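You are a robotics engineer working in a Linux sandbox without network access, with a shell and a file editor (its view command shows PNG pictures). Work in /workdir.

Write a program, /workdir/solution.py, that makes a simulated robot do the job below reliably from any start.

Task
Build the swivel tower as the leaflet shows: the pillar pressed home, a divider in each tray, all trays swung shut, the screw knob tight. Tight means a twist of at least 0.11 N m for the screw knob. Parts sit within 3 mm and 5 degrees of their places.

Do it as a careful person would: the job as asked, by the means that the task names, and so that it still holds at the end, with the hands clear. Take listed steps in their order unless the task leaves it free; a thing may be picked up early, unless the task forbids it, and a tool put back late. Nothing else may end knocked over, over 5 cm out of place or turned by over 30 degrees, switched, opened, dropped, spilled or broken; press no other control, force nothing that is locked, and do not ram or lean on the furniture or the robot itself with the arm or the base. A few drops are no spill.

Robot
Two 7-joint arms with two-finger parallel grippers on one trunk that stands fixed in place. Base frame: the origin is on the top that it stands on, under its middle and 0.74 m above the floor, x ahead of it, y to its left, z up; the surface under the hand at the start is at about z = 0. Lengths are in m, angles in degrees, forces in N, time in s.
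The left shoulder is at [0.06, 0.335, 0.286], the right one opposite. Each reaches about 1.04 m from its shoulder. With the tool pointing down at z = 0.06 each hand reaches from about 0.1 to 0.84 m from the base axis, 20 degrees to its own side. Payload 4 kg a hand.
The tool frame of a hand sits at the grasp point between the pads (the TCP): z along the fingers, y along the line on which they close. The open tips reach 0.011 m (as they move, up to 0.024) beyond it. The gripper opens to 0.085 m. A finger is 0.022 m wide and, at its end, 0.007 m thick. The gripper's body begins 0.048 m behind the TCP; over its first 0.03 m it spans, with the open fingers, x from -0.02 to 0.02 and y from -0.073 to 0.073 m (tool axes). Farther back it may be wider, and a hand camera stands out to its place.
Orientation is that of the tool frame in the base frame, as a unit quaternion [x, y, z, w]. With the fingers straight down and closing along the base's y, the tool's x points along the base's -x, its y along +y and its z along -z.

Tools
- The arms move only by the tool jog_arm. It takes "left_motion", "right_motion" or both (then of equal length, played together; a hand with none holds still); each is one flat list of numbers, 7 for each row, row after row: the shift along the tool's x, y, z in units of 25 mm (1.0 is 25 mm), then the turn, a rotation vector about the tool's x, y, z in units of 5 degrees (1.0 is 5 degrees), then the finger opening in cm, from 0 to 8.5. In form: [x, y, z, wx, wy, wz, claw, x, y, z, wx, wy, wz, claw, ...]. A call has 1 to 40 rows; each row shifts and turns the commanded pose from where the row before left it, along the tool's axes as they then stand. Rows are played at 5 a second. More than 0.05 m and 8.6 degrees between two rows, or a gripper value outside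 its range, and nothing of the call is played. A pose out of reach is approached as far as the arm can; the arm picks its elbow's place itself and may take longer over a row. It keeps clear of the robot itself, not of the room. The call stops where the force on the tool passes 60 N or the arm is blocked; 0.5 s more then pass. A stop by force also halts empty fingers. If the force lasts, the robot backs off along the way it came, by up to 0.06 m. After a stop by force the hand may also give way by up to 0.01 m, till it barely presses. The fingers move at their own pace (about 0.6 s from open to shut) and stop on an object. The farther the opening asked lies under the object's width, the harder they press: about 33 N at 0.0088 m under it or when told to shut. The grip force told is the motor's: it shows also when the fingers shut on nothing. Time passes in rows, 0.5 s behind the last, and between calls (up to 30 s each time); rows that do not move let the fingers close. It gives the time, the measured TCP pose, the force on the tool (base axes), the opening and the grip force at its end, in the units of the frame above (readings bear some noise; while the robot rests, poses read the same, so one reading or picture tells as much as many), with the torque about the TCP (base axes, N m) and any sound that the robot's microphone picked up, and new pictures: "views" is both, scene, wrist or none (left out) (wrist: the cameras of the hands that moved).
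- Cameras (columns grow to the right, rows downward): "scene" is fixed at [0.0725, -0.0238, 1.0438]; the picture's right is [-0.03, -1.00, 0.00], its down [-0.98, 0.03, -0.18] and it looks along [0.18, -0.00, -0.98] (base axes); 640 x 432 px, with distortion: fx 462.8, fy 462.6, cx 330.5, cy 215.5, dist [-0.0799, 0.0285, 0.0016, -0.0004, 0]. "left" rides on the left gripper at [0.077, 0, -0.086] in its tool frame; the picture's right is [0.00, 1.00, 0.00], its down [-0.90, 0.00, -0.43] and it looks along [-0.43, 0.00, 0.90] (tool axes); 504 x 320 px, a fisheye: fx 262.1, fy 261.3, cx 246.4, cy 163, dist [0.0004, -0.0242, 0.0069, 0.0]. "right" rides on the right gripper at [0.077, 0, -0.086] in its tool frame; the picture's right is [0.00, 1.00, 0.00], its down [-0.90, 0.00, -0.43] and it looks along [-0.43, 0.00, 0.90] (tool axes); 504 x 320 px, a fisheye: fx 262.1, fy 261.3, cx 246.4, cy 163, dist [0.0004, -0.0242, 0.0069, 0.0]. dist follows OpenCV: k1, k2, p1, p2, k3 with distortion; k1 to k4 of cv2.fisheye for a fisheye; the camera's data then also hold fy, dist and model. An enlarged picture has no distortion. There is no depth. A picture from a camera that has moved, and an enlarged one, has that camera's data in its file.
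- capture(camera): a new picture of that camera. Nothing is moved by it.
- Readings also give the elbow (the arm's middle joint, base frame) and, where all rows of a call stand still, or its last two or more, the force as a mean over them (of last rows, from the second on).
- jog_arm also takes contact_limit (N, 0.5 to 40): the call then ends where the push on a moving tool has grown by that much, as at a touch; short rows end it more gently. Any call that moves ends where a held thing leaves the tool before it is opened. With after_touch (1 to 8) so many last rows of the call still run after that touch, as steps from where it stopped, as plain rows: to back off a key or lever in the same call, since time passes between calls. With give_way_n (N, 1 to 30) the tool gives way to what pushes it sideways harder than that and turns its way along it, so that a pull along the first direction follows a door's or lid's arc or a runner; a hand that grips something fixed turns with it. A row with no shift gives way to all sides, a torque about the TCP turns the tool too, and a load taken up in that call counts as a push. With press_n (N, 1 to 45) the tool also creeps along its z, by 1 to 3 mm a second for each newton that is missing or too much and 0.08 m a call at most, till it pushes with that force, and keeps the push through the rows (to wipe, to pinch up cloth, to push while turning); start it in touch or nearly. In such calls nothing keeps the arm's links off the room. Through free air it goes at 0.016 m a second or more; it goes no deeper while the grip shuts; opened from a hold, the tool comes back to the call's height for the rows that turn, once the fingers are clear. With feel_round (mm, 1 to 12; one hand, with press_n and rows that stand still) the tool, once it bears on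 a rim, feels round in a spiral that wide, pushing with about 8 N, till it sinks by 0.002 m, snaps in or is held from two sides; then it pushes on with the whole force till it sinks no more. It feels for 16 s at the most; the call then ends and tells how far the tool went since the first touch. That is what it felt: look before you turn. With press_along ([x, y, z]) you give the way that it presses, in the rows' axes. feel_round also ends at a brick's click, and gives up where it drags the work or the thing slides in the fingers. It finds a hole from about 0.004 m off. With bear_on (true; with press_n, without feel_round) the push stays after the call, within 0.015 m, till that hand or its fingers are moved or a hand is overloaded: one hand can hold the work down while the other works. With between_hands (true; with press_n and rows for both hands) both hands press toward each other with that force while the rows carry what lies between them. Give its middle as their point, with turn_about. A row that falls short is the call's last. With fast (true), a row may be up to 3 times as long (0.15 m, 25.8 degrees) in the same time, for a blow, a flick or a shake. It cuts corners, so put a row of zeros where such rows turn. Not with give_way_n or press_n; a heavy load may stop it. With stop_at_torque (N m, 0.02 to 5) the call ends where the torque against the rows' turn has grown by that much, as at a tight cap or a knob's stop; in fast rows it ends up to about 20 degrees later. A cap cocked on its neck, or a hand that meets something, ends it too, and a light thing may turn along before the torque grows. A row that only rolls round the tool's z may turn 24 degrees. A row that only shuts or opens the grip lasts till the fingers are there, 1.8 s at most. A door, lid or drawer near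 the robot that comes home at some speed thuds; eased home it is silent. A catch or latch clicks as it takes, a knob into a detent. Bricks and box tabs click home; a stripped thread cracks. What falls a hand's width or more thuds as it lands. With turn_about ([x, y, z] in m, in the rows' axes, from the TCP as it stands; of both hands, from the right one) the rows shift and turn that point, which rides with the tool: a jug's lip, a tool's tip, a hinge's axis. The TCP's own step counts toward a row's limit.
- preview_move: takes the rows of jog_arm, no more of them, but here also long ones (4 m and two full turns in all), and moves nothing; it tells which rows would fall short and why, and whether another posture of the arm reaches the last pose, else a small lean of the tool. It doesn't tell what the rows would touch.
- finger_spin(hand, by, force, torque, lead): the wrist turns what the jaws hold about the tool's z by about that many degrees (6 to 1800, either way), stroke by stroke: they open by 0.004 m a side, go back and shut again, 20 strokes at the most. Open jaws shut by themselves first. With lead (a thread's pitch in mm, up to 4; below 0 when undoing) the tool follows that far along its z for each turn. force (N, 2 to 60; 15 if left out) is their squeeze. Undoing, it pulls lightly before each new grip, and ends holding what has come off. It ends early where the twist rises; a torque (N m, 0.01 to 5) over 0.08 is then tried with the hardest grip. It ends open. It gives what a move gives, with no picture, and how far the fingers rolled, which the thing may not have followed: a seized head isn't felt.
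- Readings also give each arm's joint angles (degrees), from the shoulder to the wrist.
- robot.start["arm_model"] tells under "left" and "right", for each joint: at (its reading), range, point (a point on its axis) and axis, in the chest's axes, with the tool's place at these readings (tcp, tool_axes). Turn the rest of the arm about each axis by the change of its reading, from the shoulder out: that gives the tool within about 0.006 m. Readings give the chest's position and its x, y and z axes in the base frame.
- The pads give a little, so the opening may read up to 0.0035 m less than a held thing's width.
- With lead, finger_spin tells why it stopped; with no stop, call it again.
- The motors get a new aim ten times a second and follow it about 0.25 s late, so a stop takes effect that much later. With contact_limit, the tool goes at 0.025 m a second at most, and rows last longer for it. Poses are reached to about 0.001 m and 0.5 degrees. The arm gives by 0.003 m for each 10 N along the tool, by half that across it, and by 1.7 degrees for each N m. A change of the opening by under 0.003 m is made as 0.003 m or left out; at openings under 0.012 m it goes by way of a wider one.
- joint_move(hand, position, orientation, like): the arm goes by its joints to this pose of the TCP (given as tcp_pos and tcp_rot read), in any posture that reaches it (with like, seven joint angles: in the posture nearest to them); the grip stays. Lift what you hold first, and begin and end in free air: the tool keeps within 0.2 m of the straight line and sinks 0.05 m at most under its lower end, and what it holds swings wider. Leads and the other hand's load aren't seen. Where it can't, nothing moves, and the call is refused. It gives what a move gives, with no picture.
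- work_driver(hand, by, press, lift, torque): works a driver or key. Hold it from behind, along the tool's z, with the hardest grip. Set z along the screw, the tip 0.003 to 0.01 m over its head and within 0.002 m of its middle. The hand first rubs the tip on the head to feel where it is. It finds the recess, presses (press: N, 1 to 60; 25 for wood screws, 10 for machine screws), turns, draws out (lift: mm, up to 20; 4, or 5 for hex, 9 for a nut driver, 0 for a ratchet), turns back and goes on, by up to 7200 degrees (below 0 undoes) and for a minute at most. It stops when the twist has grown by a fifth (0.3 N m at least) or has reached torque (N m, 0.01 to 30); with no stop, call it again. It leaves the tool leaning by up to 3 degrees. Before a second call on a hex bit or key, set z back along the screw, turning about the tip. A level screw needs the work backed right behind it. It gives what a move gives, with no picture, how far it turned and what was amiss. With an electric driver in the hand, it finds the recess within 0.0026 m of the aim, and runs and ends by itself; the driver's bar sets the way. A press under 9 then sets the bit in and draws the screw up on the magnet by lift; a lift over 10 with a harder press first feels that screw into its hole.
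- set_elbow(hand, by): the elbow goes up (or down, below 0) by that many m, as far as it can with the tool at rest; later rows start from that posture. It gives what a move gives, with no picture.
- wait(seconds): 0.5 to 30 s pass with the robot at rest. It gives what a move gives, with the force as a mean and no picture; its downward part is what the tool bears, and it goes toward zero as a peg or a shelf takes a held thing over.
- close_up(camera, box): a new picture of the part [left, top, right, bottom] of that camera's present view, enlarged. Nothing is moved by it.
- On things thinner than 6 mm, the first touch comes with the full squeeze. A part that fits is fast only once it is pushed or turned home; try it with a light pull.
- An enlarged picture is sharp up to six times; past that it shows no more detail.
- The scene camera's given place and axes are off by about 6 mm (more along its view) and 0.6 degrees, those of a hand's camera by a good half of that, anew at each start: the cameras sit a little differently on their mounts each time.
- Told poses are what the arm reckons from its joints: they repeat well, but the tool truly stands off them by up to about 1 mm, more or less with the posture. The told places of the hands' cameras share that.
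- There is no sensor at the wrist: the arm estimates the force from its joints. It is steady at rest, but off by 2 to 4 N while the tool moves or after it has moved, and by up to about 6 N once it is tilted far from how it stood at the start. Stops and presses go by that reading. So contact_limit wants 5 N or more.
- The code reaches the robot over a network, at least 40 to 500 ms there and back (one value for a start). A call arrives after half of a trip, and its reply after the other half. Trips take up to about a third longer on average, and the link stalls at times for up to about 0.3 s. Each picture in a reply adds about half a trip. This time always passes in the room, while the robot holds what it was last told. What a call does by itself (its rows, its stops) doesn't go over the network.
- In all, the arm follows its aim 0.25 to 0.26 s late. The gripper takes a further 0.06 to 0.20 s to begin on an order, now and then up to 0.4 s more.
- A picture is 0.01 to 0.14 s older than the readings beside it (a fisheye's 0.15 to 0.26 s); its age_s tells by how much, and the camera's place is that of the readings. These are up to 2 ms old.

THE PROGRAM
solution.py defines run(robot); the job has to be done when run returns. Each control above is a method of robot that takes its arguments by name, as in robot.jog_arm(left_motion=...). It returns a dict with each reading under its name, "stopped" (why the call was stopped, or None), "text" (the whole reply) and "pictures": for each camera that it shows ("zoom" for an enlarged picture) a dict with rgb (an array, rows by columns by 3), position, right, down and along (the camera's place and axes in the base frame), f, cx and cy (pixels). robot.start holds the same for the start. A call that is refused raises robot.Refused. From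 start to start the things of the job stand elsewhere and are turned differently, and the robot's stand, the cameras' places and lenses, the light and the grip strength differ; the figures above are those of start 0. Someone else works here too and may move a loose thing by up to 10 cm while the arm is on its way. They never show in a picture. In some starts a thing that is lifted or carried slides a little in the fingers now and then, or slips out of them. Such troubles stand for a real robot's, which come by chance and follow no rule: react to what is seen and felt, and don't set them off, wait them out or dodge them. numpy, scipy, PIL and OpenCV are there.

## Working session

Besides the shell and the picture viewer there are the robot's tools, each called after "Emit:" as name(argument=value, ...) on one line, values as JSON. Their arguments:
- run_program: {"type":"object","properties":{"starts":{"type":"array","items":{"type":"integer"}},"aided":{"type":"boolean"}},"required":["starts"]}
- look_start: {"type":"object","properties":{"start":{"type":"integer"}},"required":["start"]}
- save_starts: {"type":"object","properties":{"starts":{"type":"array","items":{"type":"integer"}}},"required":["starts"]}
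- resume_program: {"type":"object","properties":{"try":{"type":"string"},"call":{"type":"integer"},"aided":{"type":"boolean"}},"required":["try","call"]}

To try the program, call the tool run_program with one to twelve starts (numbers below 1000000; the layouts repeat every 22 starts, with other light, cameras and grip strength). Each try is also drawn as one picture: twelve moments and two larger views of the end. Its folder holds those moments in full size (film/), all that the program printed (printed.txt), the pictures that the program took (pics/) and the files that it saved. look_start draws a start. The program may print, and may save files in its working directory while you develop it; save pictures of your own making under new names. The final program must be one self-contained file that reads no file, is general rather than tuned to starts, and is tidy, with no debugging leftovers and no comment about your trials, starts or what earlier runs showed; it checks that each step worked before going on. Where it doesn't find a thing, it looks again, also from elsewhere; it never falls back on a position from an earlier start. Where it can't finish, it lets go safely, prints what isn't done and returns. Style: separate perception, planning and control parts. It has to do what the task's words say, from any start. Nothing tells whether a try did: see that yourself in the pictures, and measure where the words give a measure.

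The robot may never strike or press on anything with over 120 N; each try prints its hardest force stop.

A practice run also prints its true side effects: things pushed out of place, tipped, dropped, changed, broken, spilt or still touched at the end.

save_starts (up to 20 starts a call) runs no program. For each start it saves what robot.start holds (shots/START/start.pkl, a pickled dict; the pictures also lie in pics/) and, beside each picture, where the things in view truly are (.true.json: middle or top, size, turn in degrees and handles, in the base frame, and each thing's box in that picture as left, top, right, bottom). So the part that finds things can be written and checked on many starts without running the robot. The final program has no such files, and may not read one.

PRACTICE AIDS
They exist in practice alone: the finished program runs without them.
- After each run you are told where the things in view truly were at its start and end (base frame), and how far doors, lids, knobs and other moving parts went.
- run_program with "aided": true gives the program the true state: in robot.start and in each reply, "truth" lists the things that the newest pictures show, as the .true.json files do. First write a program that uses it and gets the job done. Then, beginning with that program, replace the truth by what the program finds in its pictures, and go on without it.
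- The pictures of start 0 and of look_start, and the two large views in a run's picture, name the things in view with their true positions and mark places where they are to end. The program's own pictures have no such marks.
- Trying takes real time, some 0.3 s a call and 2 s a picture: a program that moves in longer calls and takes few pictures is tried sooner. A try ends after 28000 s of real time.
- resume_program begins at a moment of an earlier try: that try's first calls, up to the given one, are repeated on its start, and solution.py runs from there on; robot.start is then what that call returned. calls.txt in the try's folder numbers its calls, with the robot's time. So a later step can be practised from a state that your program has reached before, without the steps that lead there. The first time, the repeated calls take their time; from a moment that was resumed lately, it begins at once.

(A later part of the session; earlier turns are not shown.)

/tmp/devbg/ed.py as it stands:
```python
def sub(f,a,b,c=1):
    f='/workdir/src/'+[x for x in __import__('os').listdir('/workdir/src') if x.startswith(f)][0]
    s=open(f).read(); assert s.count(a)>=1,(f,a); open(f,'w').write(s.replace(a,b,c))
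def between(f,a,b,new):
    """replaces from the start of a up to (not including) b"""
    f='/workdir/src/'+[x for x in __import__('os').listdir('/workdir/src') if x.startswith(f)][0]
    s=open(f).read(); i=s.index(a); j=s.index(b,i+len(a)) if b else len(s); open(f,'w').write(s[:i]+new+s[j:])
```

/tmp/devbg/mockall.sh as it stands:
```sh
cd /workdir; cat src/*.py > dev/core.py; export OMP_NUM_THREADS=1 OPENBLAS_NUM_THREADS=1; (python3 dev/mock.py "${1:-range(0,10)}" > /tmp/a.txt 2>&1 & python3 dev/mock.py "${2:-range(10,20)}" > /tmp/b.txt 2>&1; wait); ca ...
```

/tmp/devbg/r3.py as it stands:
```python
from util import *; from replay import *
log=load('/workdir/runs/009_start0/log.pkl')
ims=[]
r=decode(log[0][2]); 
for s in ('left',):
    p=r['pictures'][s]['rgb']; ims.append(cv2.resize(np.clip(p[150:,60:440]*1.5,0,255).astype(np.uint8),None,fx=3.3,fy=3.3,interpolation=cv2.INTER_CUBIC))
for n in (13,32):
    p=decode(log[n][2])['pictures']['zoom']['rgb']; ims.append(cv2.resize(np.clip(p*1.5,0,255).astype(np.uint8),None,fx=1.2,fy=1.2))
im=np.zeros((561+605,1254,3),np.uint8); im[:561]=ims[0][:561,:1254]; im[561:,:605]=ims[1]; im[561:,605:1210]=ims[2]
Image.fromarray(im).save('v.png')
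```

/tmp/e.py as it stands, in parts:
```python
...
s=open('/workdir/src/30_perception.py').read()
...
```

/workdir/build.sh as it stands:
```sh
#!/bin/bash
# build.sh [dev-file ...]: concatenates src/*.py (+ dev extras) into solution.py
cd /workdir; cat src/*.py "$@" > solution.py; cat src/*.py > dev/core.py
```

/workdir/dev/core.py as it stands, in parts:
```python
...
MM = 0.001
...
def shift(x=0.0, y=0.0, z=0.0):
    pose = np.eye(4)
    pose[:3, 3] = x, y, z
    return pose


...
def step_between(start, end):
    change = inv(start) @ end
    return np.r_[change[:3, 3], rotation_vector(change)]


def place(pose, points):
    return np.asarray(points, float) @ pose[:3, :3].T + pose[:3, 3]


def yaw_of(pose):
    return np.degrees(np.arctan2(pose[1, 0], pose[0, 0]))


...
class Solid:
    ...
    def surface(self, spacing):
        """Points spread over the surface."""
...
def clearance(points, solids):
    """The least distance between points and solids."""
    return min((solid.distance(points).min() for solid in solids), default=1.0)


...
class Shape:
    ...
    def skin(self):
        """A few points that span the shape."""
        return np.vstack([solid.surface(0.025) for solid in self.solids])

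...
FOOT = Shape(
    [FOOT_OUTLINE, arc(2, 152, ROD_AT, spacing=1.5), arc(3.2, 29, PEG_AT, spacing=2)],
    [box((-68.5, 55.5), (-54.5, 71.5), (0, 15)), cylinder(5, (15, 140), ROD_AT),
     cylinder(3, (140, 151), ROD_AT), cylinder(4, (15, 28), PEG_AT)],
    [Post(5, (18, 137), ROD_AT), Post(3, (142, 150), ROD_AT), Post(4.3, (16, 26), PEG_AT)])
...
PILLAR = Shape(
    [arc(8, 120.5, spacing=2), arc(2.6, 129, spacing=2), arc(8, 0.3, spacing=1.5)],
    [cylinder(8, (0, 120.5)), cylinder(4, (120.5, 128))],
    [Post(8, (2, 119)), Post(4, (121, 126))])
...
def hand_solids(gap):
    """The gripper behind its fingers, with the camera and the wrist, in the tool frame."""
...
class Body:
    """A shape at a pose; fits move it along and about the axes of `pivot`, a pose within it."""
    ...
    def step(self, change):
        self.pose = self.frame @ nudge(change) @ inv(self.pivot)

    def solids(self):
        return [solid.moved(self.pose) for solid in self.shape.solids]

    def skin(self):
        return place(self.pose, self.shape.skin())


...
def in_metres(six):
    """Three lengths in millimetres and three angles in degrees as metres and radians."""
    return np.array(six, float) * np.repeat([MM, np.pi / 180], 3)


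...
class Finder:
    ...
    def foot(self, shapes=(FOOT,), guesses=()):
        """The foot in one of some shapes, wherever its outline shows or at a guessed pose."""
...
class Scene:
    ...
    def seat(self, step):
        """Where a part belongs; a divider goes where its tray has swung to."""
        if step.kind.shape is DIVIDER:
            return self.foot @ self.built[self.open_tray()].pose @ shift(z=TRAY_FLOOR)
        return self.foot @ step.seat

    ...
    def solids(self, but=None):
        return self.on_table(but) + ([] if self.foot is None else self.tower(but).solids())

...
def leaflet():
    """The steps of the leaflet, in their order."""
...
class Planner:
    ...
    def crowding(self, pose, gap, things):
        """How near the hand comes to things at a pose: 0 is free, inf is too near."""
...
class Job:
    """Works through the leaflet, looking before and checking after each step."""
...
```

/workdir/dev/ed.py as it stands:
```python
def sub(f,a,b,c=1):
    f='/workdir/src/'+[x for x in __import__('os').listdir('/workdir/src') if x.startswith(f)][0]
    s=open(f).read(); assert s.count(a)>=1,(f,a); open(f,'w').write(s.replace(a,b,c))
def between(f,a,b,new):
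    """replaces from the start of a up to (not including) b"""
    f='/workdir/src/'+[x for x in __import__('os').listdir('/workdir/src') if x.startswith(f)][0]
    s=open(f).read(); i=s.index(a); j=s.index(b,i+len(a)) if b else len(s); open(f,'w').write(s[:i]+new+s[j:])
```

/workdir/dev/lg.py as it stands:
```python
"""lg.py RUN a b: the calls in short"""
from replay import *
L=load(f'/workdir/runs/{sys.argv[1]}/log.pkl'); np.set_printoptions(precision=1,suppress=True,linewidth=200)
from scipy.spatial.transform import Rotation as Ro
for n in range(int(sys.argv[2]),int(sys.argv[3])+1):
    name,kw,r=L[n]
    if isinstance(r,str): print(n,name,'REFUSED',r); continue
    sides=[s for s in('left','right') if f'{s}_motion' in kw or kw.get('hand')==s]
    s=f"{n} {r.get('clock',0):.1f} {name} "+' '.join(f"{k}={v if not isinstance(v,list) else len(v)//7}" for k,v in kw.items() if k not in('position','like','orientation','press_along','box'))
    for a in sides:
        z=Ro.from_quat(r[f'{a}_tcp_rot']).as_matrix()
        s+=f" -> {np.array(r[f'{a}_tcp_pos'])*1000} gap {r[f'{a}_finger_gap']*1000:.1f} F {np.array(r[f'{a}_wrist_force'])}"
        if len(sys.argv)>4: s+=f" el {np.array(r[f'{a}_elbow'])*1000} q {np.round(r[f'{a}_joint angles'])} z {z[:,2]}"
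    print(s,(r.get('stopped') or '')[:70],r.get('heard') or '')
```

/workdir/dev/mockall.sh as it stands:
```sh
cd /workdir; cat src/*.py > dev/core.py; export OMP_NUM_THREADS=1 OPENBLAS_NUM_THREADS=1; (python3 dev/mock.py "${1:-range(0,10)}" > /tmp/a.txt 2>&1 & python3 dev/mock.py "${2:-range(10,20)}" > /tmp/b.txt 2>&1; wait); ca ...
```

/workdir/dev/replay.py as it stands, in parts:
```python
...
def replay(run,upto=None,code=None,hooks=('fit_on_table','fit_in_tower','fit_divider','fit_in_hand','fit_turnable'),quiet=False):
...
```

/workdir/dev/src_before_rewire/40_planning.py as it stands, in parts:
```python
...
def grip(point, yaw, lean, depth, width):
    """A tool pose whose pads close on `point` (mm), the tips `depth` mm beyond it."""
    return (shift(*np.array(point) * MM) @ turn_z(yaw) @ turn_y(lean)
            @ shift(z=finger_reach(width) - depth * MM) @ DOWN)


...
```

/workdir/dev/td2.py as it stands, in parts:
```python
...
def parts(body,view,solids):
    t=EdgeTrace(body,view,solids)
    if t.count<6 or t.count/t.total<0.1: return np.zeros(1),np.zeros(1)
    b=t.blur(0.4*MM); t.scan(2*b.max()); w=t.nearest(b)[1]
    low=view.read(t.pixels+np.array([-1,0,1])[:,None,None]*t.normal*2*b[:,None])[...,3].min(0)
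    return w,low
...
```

View /workdir/dev/v1.png

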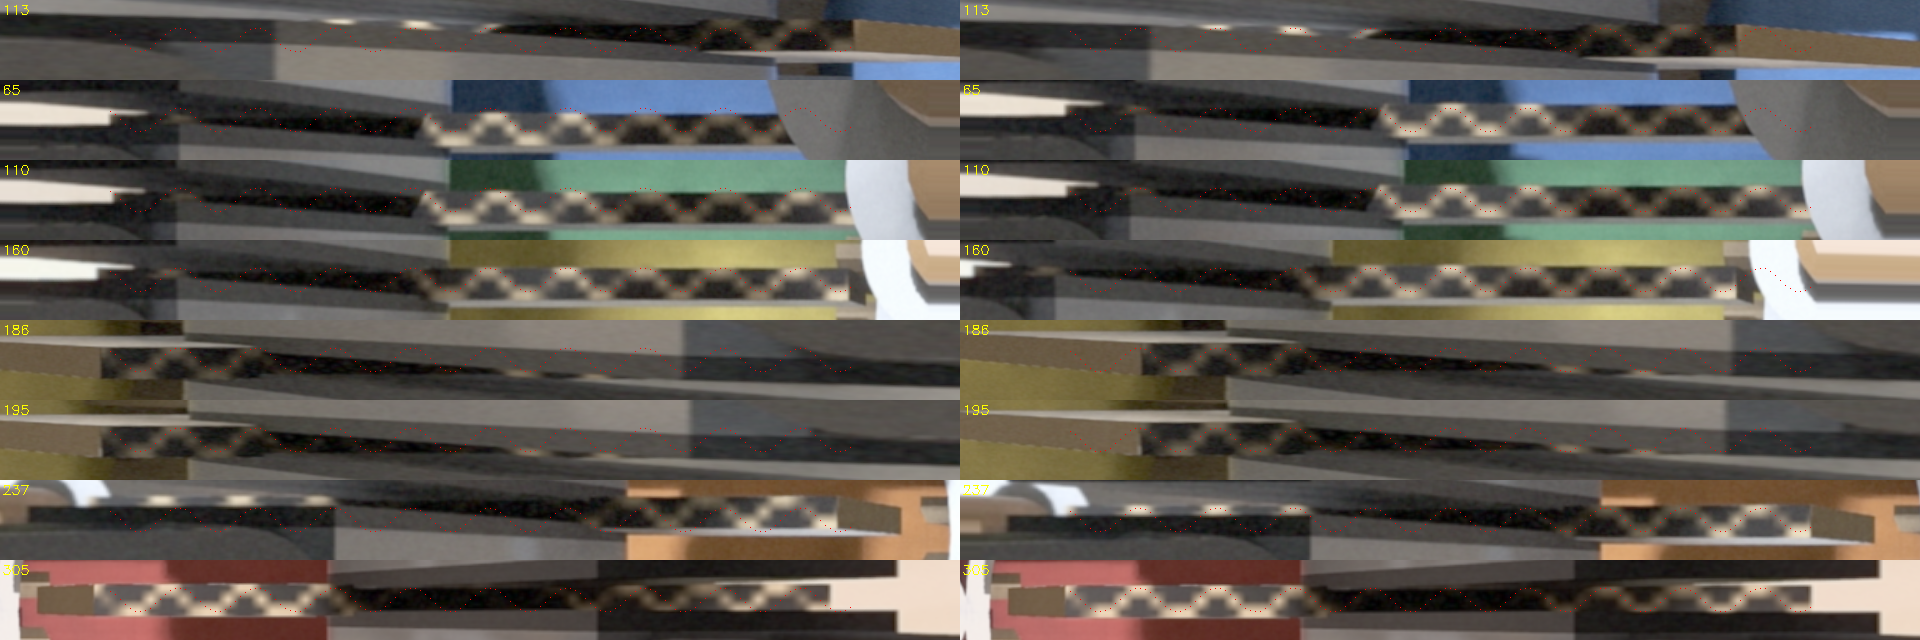

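```bash
cd /workdir/dev; cat > cl.py <<'EOF'
from util import *
S=leaflet(); tower=FOOT.solids+Body(PILLAR,S[0].seat).solids()
def skins(gap,sp): return np.vstack([s.surface(sp) for s in hand_solids(gap)])
for st in S[1:11]:
    out=[]
    for i,g in enumerate(st.kind.grips):
        pose=st.seat@g.pose
        c=clearance(place(pose,skins(g.opening,0.012)),tower)
        if c<0.004: continue
        f=min(clearance(place(shift(z=z)@pose,skins(gap,0.003)),tower) for gap in (g.opening,g.width) for z in (0,))
        path=min(clearance(place(shift(z=z)@pose,skins(g.width,0.004)),tower) for z in np.arange(0,st.lift,0.006))
        if min(f,path)<0.003: out.append((i,round(g.lean),round(c/MM,1),round(f/MM,1),round(path/MM,1)))
    print(st.name,len(st.kind.grips),out)
EOF
time python3 cl.py; python3 r3.py 037_start117 "[44,47,54,57]" 2
```

```text
blue tray 140 []
divider of the blue tray 24 []
green tray 140 []
divider of the green tray 24 []
yellow tray 140 [(60, 12, np.float64(4.2), np.float64(0.2), np.float64(0.2)), (61, 12, np.float64(4.2), np.float64(0.2), np.float64(0.2)), (72, 12, np.float64(4.2), np.float64(0.2), np.float64(0.2)), (73, 12, np.float64(4.2), np.float64(0.2), np.float64(0.2)), (80, 35, np.float64(4.0), np.float64(-1.1), np.float64(-1.1)), (81, 35, np.float64(4.0), np.float64(-1.1), np.float64(-1.1)), (84, 0, np.float64(4.7), np.float64(1.4), np.float64(1.4)), (85, 0, np.float64(4.7), np.float64(1.4), np.float64(1.4)), (98, 0, np.float64(5.6), np.float64(2.3), np.float64(2.3)), (99, 0, np.float64(5.6), np.float64(2.3), np.float64(2.3))]
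divider of the yellow tray 24 []
orange tray 140 [(60, 12, np.float64(7.5), np.float64(2.2), np.float64(2.1)), (61, 12, np.float64(7.5), np.float64(2.2), np.float64(2.1)), (64, 24, np.float64(5.6), np.float64(-1.2), np.float64(-1.2)), (65, 24, np.float64(5.6), np.float64(-1.2), np.float64(-1.2)), (68, 35, np.float64(5.0), np.float64(-1.1), np.float64(-1.1)), (69, 35, np.float64(5.0), np.float64(-1.1), np.float64(-1.1)), (72, 12, np.float64(7.5), np.float64(2.2), np.float64(2.1)), (73, 12, np.float64(7.5), np.float64(2.2), np.float64(2.1)), (76, 24, np.float64(5.6), np.float64(-1.2), np.float64(-1.2)), (77, 24, np.float64(5.6), np.float64(-1.2), np.float64(-1.2)), (80, 35, np.float64(5.0), np.float64(-1.1), np.float64(-1.1)), (81, 35, np.float64(5.0), np.float64(-1.1), np.float64(-1.1)), (132, 24, np.float64(4.1), np.float64(0.5), np.float64(1.0)), (133, 24, np.float64(4.1), np.float64(0.5), np.float64(1.0))]
divider of the orange tray 24 [(18, 24, np.float64(4.0), np.float64(1.2), np.float64(1.2)), (19, 24, np.float64(4.0), np.float64(1.2), np.float64(1.2)), (22, 30, np.float64(5.9), np.float64(1.8), np.float64(2.0)), (23, 30, np.float64(5.9), np.float64(1.8), np.float64(2.0))]
red tray 140 [(68, 35, np.float64(8.2), np.float64(0.9), np.float64(0.9)), (69, 35, np.float64(8.2), np.float64(0.9), np.float64(0.9)), (80, 35, np.float64(8.2), np.float64(0.9), np.float64(0.9)), (81, 35, np.float64(8.2), np.float64(0.9), np.float64(0.9))]
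divider of the red tray 24 []
44 foot [249.  -49.6  -0.1] 93.1 {'pillar': (np.float64(0.0), [-49.5, 0.0, 15.0])} [ 0.1 -1.1 -4.   1.   0.9 -1.8]
47 foot [249.  -49.6  -0.1] 93.1 {'pillar': (np.float64(0.0), [-49.5, 0.0, 15.0])} [ 0.1 -1.1 -4.   1.   0.9 -1.8]
54 foot [246.3 -48.5  -0. ] 96.2 {'pillar': (np.float64(0.0), [-49.5, 0.0, 15.0])} [ 1.1 -1.8 -5.3 -0.7 -1.4 -2. ]
57 foot [246.3 -48.5  -0. ] 96.2 {'pillar': (np.float64(0.0), [-49.5, 0.0, 15.0])} [ 1.1 -1.8 -5.3 -0.7 -1.4 -2. ]
real	1m29.884s
user	1m28.163s
sys	0m1.899s
```

View /workdir/dev/v.png

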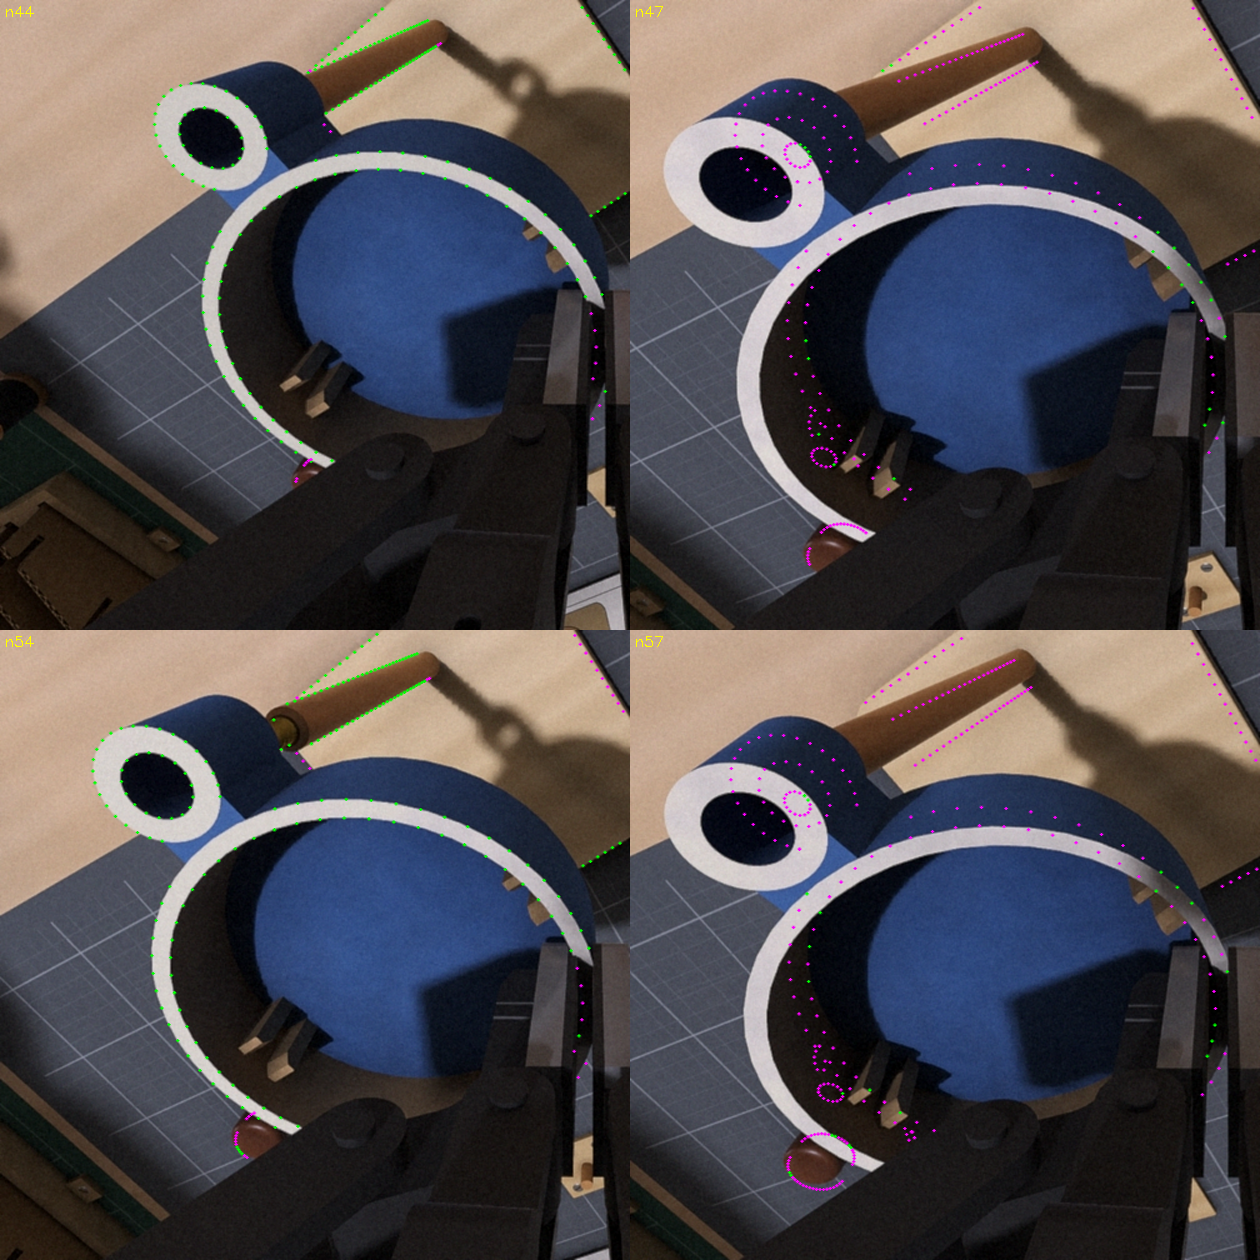

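```bash
cd /workdir/dev; cat > al.py <<'EOF'
"""al.py RUN: hold deviation at each align, and the pad calibration"""
from replay import *; import replay as R
np.set_printoptions(suppress=True,linewidth=200)
mod=R.module
def module(path):
    m=mod(path); f=m.Job.align; c=m.calibrate_on_pads; s0=m.Job.survey
    def g(s,step):
        r=f(s,step); h=s.hold
        print(s.robot.n,step.name[:18],h.arm.side,'lean',round(h.grip.lean),'gap',round(h.arm.gap*1000,1),(m.step_between(h.grip.pose,h.tool)/m.in_metres([1]*6)).round(1),'foot',(s.scene.foot[:3,3]*1000).round(1),round(m.yaw_of(s.scene.foot),1)); return r
    def cc(p,eye,mount,gap):
        c(p,eye,mount,gap); print('pads',(m.step_between(np.eye(4),mount.error)/m.in_metres([1]*6)).round(1))
    def ss(s):
        s0(s); print([(m.step_between(np.eye(4),a.mount.error)/m.in_metres([1]*6)).round(2) for a in s.arms.values()])
    m.Job.align=g; m.calibrate_on_pads=cc; m.Job.survey=ss; return m
R.module=module
replay(sys.argv[1],int(sys.argv[2]) if len(sys.argv)>2 else None,hooks=())
EOF
python3 al.py 037_start117 300; python3 lg.py 037_start117 29 40 | cut -c1-200
```

```text
pads [0.4 2.2 0.1 0.  0.  0. ]
pads [ 0.8 -3.6 -4.3  0.   0.   0. ]
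[array([ 0.65,  2.04, -0.07, -0.19, -0.08, -0.33]), array([ 1.19, -3.91, -4.3 , -0.16, -0.02, -0.25])]
22 pillar left lean 0 gap 16.0 [ 0.7  0.2  0.4 -0.4 -0.2 -0. ] foot [249.3 -48.8  -1.1] 93.0
44 blue tray left lean 0 gap 3.6 [ 0.1 -1.1 -4.   1.   0.9 -1.8] foot [249.  -49.6  -0.1] 93.1
[47] blue tray: its sleeve caught on the rod
54 blue tray left lean 0 gap 3.6 [ 1.1 -1.8 -5.3 -0.7 -1.4 -2. ] foot [246.3 -48.5  -0. ] 96.2
[57] blue tray: its sleeve caught on the rod
80 blue tray right lean 0 gap 4.5 [-0.3 -0.7 -1.4  0.  -0.4 -1.7] foot [242.9 -46.    0.1] 98.9
101 divider of the blu left lean 6 gap 3.1 [ 1.   0.7  0.3  0.  -0.  -0. ] foot [244.  -46.8   0.3] 99.1
120 green tray right lean 0 gap 3.9 [-0.5 -0.9 -0.1  0.2 -0.1  0.2] foot [243.2 -46.9  -0.2] 98.9
143 divider of the gre right lean 6 gap 3.1 [ 1.   0.1  0.   0.  -0.  -0. ] foot [243.4 -47.5  -0.3] 99.2
162 yellow tray left lean 0 gap 3.6 [ 3.   1.5 -0.6  0.3  0.1  5. ] foot [243.4 -47.6   0.1] 99.4
184 divider of the yel right lean 6 gap 3.1 [ 0.7  0.3  0.3  0.  -0.  -0. ] foot [243.6 -47.3   0.4] 99.3
206 orange tray right lean 0 gap 3.9 [-0.1 -0.5  0.5  0.1 -0.1 -0.2] foot [243.2 -47.1  -0. ] 99.2
226 divider of the ora right lean 0 gap 3.1 [ 0.7  0.3  0.3 -0.  -0.  -0. ] foot [243.2 -46.9  -0.1] 99.0
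246 red tray left lean 0 gap 3.9 [-0.2  0.8  0.7 -0.1 -0.1  1.1] foot [243.4 -47.3   0.3] 99.0
[248] red tray: its sleeve caught on the rod
255 red tray left lean 0 gap 3.6 [-0.9  0.5 -0.8  0.2 -2.7 -0.8] foot [243.2 -47.2   0.4] 99.0
276 divider of the red right lean 0 gap 3.1 [ 0.8  0.   0.   0.  -0.   0. ] foot [243.2 -47.    0.6] 99.4
296 lid right lean 0 gap 17.9 [ 1.7  0.5  0.3 -0.1  0.3 -0.2] foot [243.5 -47.4  -0.1] 99.5
end
29 0.0 close_up camera=left  
30 57.0 jog_arm right_motion=4 -> [ 439.4 -329.7  320.8] gap 85.1 F [-0.9 -0.1 -1. ]  
31 58.2 jog_arm left_motion=2 -> [253.  -97.8 213.3] gap 17.6 F [-1.4  0.3 -0.8]  
32 68.9 joint_move hand=left -> [ 221.8 -181.3  213.5] gap 17.6 F [-0.9  0.9 -0.8]  
33 70.0 jog_arm left_motion=2 -> [ 221.8 -181.3  213.7] gap 17.6 F [-0.8  0.8 -0.9]  
34 71.5 jog_arm left_motion=4 -> [ 221.1 -181.3   93.6] gap 17.6 F [-1.6  0.4 -0.5]  
35 0.0 close_up camera=left  
36 73.0 jog_arm left_motion=2 -> [ 221.9 -182.8   57.3] gap 17.6 F [-1.   1.3 -0.6]  
37 74.6 jog_arm left_motion=5 contact_limit=7 -> [ 221.7 -182.4   34.3] gap 17.6 F [-1.4  0.3  0.5]  
38 75.9 jog_arm left_motion=1 -> [ 221.7 -182.5   34.7] gap 3.9 F [-1.4  0.3  0.6]  
39 77.3 jog_arm left_motion=4 contact_limit=7 -> [ 221.8 -182.4   51.2] gap 3.9 F [-0.6 -0.7 -1.1]  
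40 78.6 jog_arm left_motion=3 -> [ 221.7 -182.5   81.1] gap 3.9 F [-0.9  1.1  0.1]  
```

```bash
cd /workdir/dev; cat > e1.py <<'EOF'
from ed import *
between('40','    def skin(self, gap):','    def crowding(','''    def skin(self, gap):
        """Points on the fingers and on the rest of the hand, closer together on thin parts."""
        if gap not in self.skins:
            self.skins[gap] = [np.vstack([solid.surface(0.007 if solid.half.min() < 0.01 else 0.012)
                                          for solid in solids(gap)])
                               for solids in (finger_solids, hand_solids)]
        return self.skins[gap]

''')
EOF
PYTHONPATH=. python3 e1.py; cd ..; bash dev/mockall.sh; cat dev/fuzz.py
```

```text
0 piR0 blL0 dL1 grL2 dL1 yeL0 dL1 orL1 dR1 reR0 dR0 liR0 knR1 | T330 c29 sw78 e2 g124
1 piR0 blL1> blL0 dL1 grR1 dL1 yeL0 dL1 orL1 dR1 reR0 dR0 liR0 knL0 | T388 c43 sw119 e4 g63
2 piR0 blL1 dL1 grR1 dL1 yeL0 dL1 orR0 dR1 reR0 dR0 liR0 knR0 | T358 c14 sw76 e3 g87
3 piL0 blL1 dL2 grR0 dL2 yeL0 dL1 orR0 dR1 reL0 dR0 liL0 knR1> knR0 | T389 c22 sw118 e3 g64
4 piL0 blL3 dL2 grR2 dL2 yeL1 dL3 orL1 dR1 reR0 dR0 liL0 knL0 | T346 c15 sw138 e1 g61
5 piL0 blL1 dL1 grR1 dL1 yeL0 dL1 orR0 dR1 reR0 dR0 liR0 knR0 | T339 c14 sw69 e3 g62
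6 piL0 blR0 dR2 grL4 dR2 yeR0 dR2 orL3> orL0 dL1 reL0 dR0 liL0 knR2> knL0 | T409 c55 sw85 e3 g29
7 piL0 blL1 dL3 grR1 dL3 yeL0 dR3 orR0 dR1 reL0 dR0 liR0 knL0 | T374 c13 sw118 e4 g69
8 piL0 blL2 dL1 grR1 dL1 yeR1 dL1 orR0 dR1 reL0 dR0 liL0 knR2> knR0 | T381 c18 sw72 e2 g75
9 piR1 blR3 dR4 grR1 dR4 yeR2 dR3 orL1 dR1 reR0 dR0 liR0 knR1> knL0 | T408 c26 sw89 e5 g19
10 piL0 blL1> blL1 dL1 grR2 dL1 yeL0 dL2 orR0 dR1 reR0 dR0 liR0 knL3 | T363 c28 sw119 e1 g28
11 piR0 blR1 dR6 grL1> grR1 dR6 yeR0 dR6 orL3 dR1 reL1 dL1 liL1 knR0 | T381 c24 sw115 e3 g22
12 piL0 blL2 dL1 grR1 dL1 yeL0 dL1 orR0 dR1 reR0 dR0 liL0 knL0 | T362 c13 sw90 e3 g79
13 piL0 blL3 dL3 grL1 dL3 yeL3 dL3 orL0 dL1 reL0 dL0 liL1 knL0 | T334 c11 sw80 e3 g104
14 piL0 blL1 dR3 grR0 dR3 yeL0 dR3 orR0 dR1 reL0 dR0 liL0 knL1> knL0 | T389 c22 sw77 e5 g79
15 piR0 blR1 dR2 grL2 dR2 yeR0 dR2 orR2 dR1 reL0 dR0 liR0 knR1 | T340 c19 sw103 e1 g49
16 piR0 blL2 dR5 grL1 dR4 yeR2 dR3 orL0 dR1 reR1 dR0 liL0 knR1 | T397 c17 sw137 e3 g72
17 piL0 blR1 dR2 grL2 dR2 yeR0 dR2 orL2 dL1 reL0 dL0 liL0 knR1 | T311 c13 sw57 e0 g96
18 piR0 blL4 dL2 grR2 dL2 yeL0 dL2 orR0 dR1 reR0 dR0 liL0 knR1 | T359 c19 sw90 e2 g65
19 piL0 blR0 dR2 grL3 dR2 yeR0 dR2 orR1 dR1 reL0 dR0 liL0 knR1 | T331 c13 sw74 e1 g26
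"""fuzz.py seeds: mock runs with shifted things and slid grips"""
import mock; from mock import *
class FJob(MJob):
    def survey(s):
        super().survey(); r=s.rng; sc=s.scene
        for k,b in sc.loose.items():
            if b.shape in (TRAY,LID,KNOB): b.pose=shift(*r.normal(0,0.004,2))@b.pose@turn_z(r.normal(0,3))
        sc.foot=shift(*r.normal(0,0.004,2))@sc.foot@turn_z(r.normal(0,3))
        s.victim=r.choice([*TRAY_HUES,'lid','knob','knob','foot'])
    def look_again(s,arm,step):
        r=s.rng; sc=s.scene
        if step.name==s.victim or (s.victim=='foot' and step.name=='pillar'):
            v=s.victim; s.victim=None
            for _ in range(50):
                a=r.uniform(0,7); d=shift(*r.uniform(0.03,0.1)*np.array([np.cos(a),np.sin(a)]))
                b=Body(FOOT,d@sc.foot) if v=='foot' else Body(sc.loose[v].shape,d@sc.loose[v].pose@turn_z(r.normal(0,10)))
                others=(sc.on_table() if v=='foot' else sc.solids(v))+s.planner.bench+s.planner.robot
                if clearance(spread(b),others)>0.012:
                    s.robot.log.append(f'MOVE{v[:2]}{(b.pose[:2,3]*100).round().tolist()}')
                    if v=='foot': sc.foot=b.pose; return True
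                    sc.loose[v]=b; return False
        return True
    def align(s,step):
        h=s.hold; r=s.rng
        if r.random()<0.15 and step.kind is not KNOB_KIND:
            piv=shift(z=finger_reach(h.grip.width)-5*MM)
            h.tool=h.tool@piv@shift(r.normal(0,1.5*MM),0,r.uniform(-3,0)*MM)@turn_y(r.normal(0,4))@inv(piv); s.robot.log.append('~')
        return super().align(step)
if __name__=='__main__':
  for seed in eval(sys.argv[1]):
    n=seed%20; m=Mock(n); j=FJob(m); j.n=n; j.m=None; j.rng=np.random.default_rng(seed); m.attach(j); t0=time.time()
    core.print=lambda *a: m.log.append('['+' '.join(a).replace('divider of the ','d ')[:70]+']') if 'built' not in a[0] else None
    j.run(); print(seed,n,*m.log,f'| T{m.t:.0f} c{time.time()-t0:.0f} sw{m.sw:.0f} e{m.elb} g{m.mingap*1000:.0f}',flush=True)
```

```bash
cd /workdir; ./build.sh dev/rec.py; cp -r src dev/src_base7; cd dev; export OMP_NUM_THREADS=1 OPENBLAS_NUM_THREADS=1; nohup python3 fuzz.py "range(400,460)" > /tmp/fz.txt 2>&1 &
sleep 1
```

```text
(no output)
```

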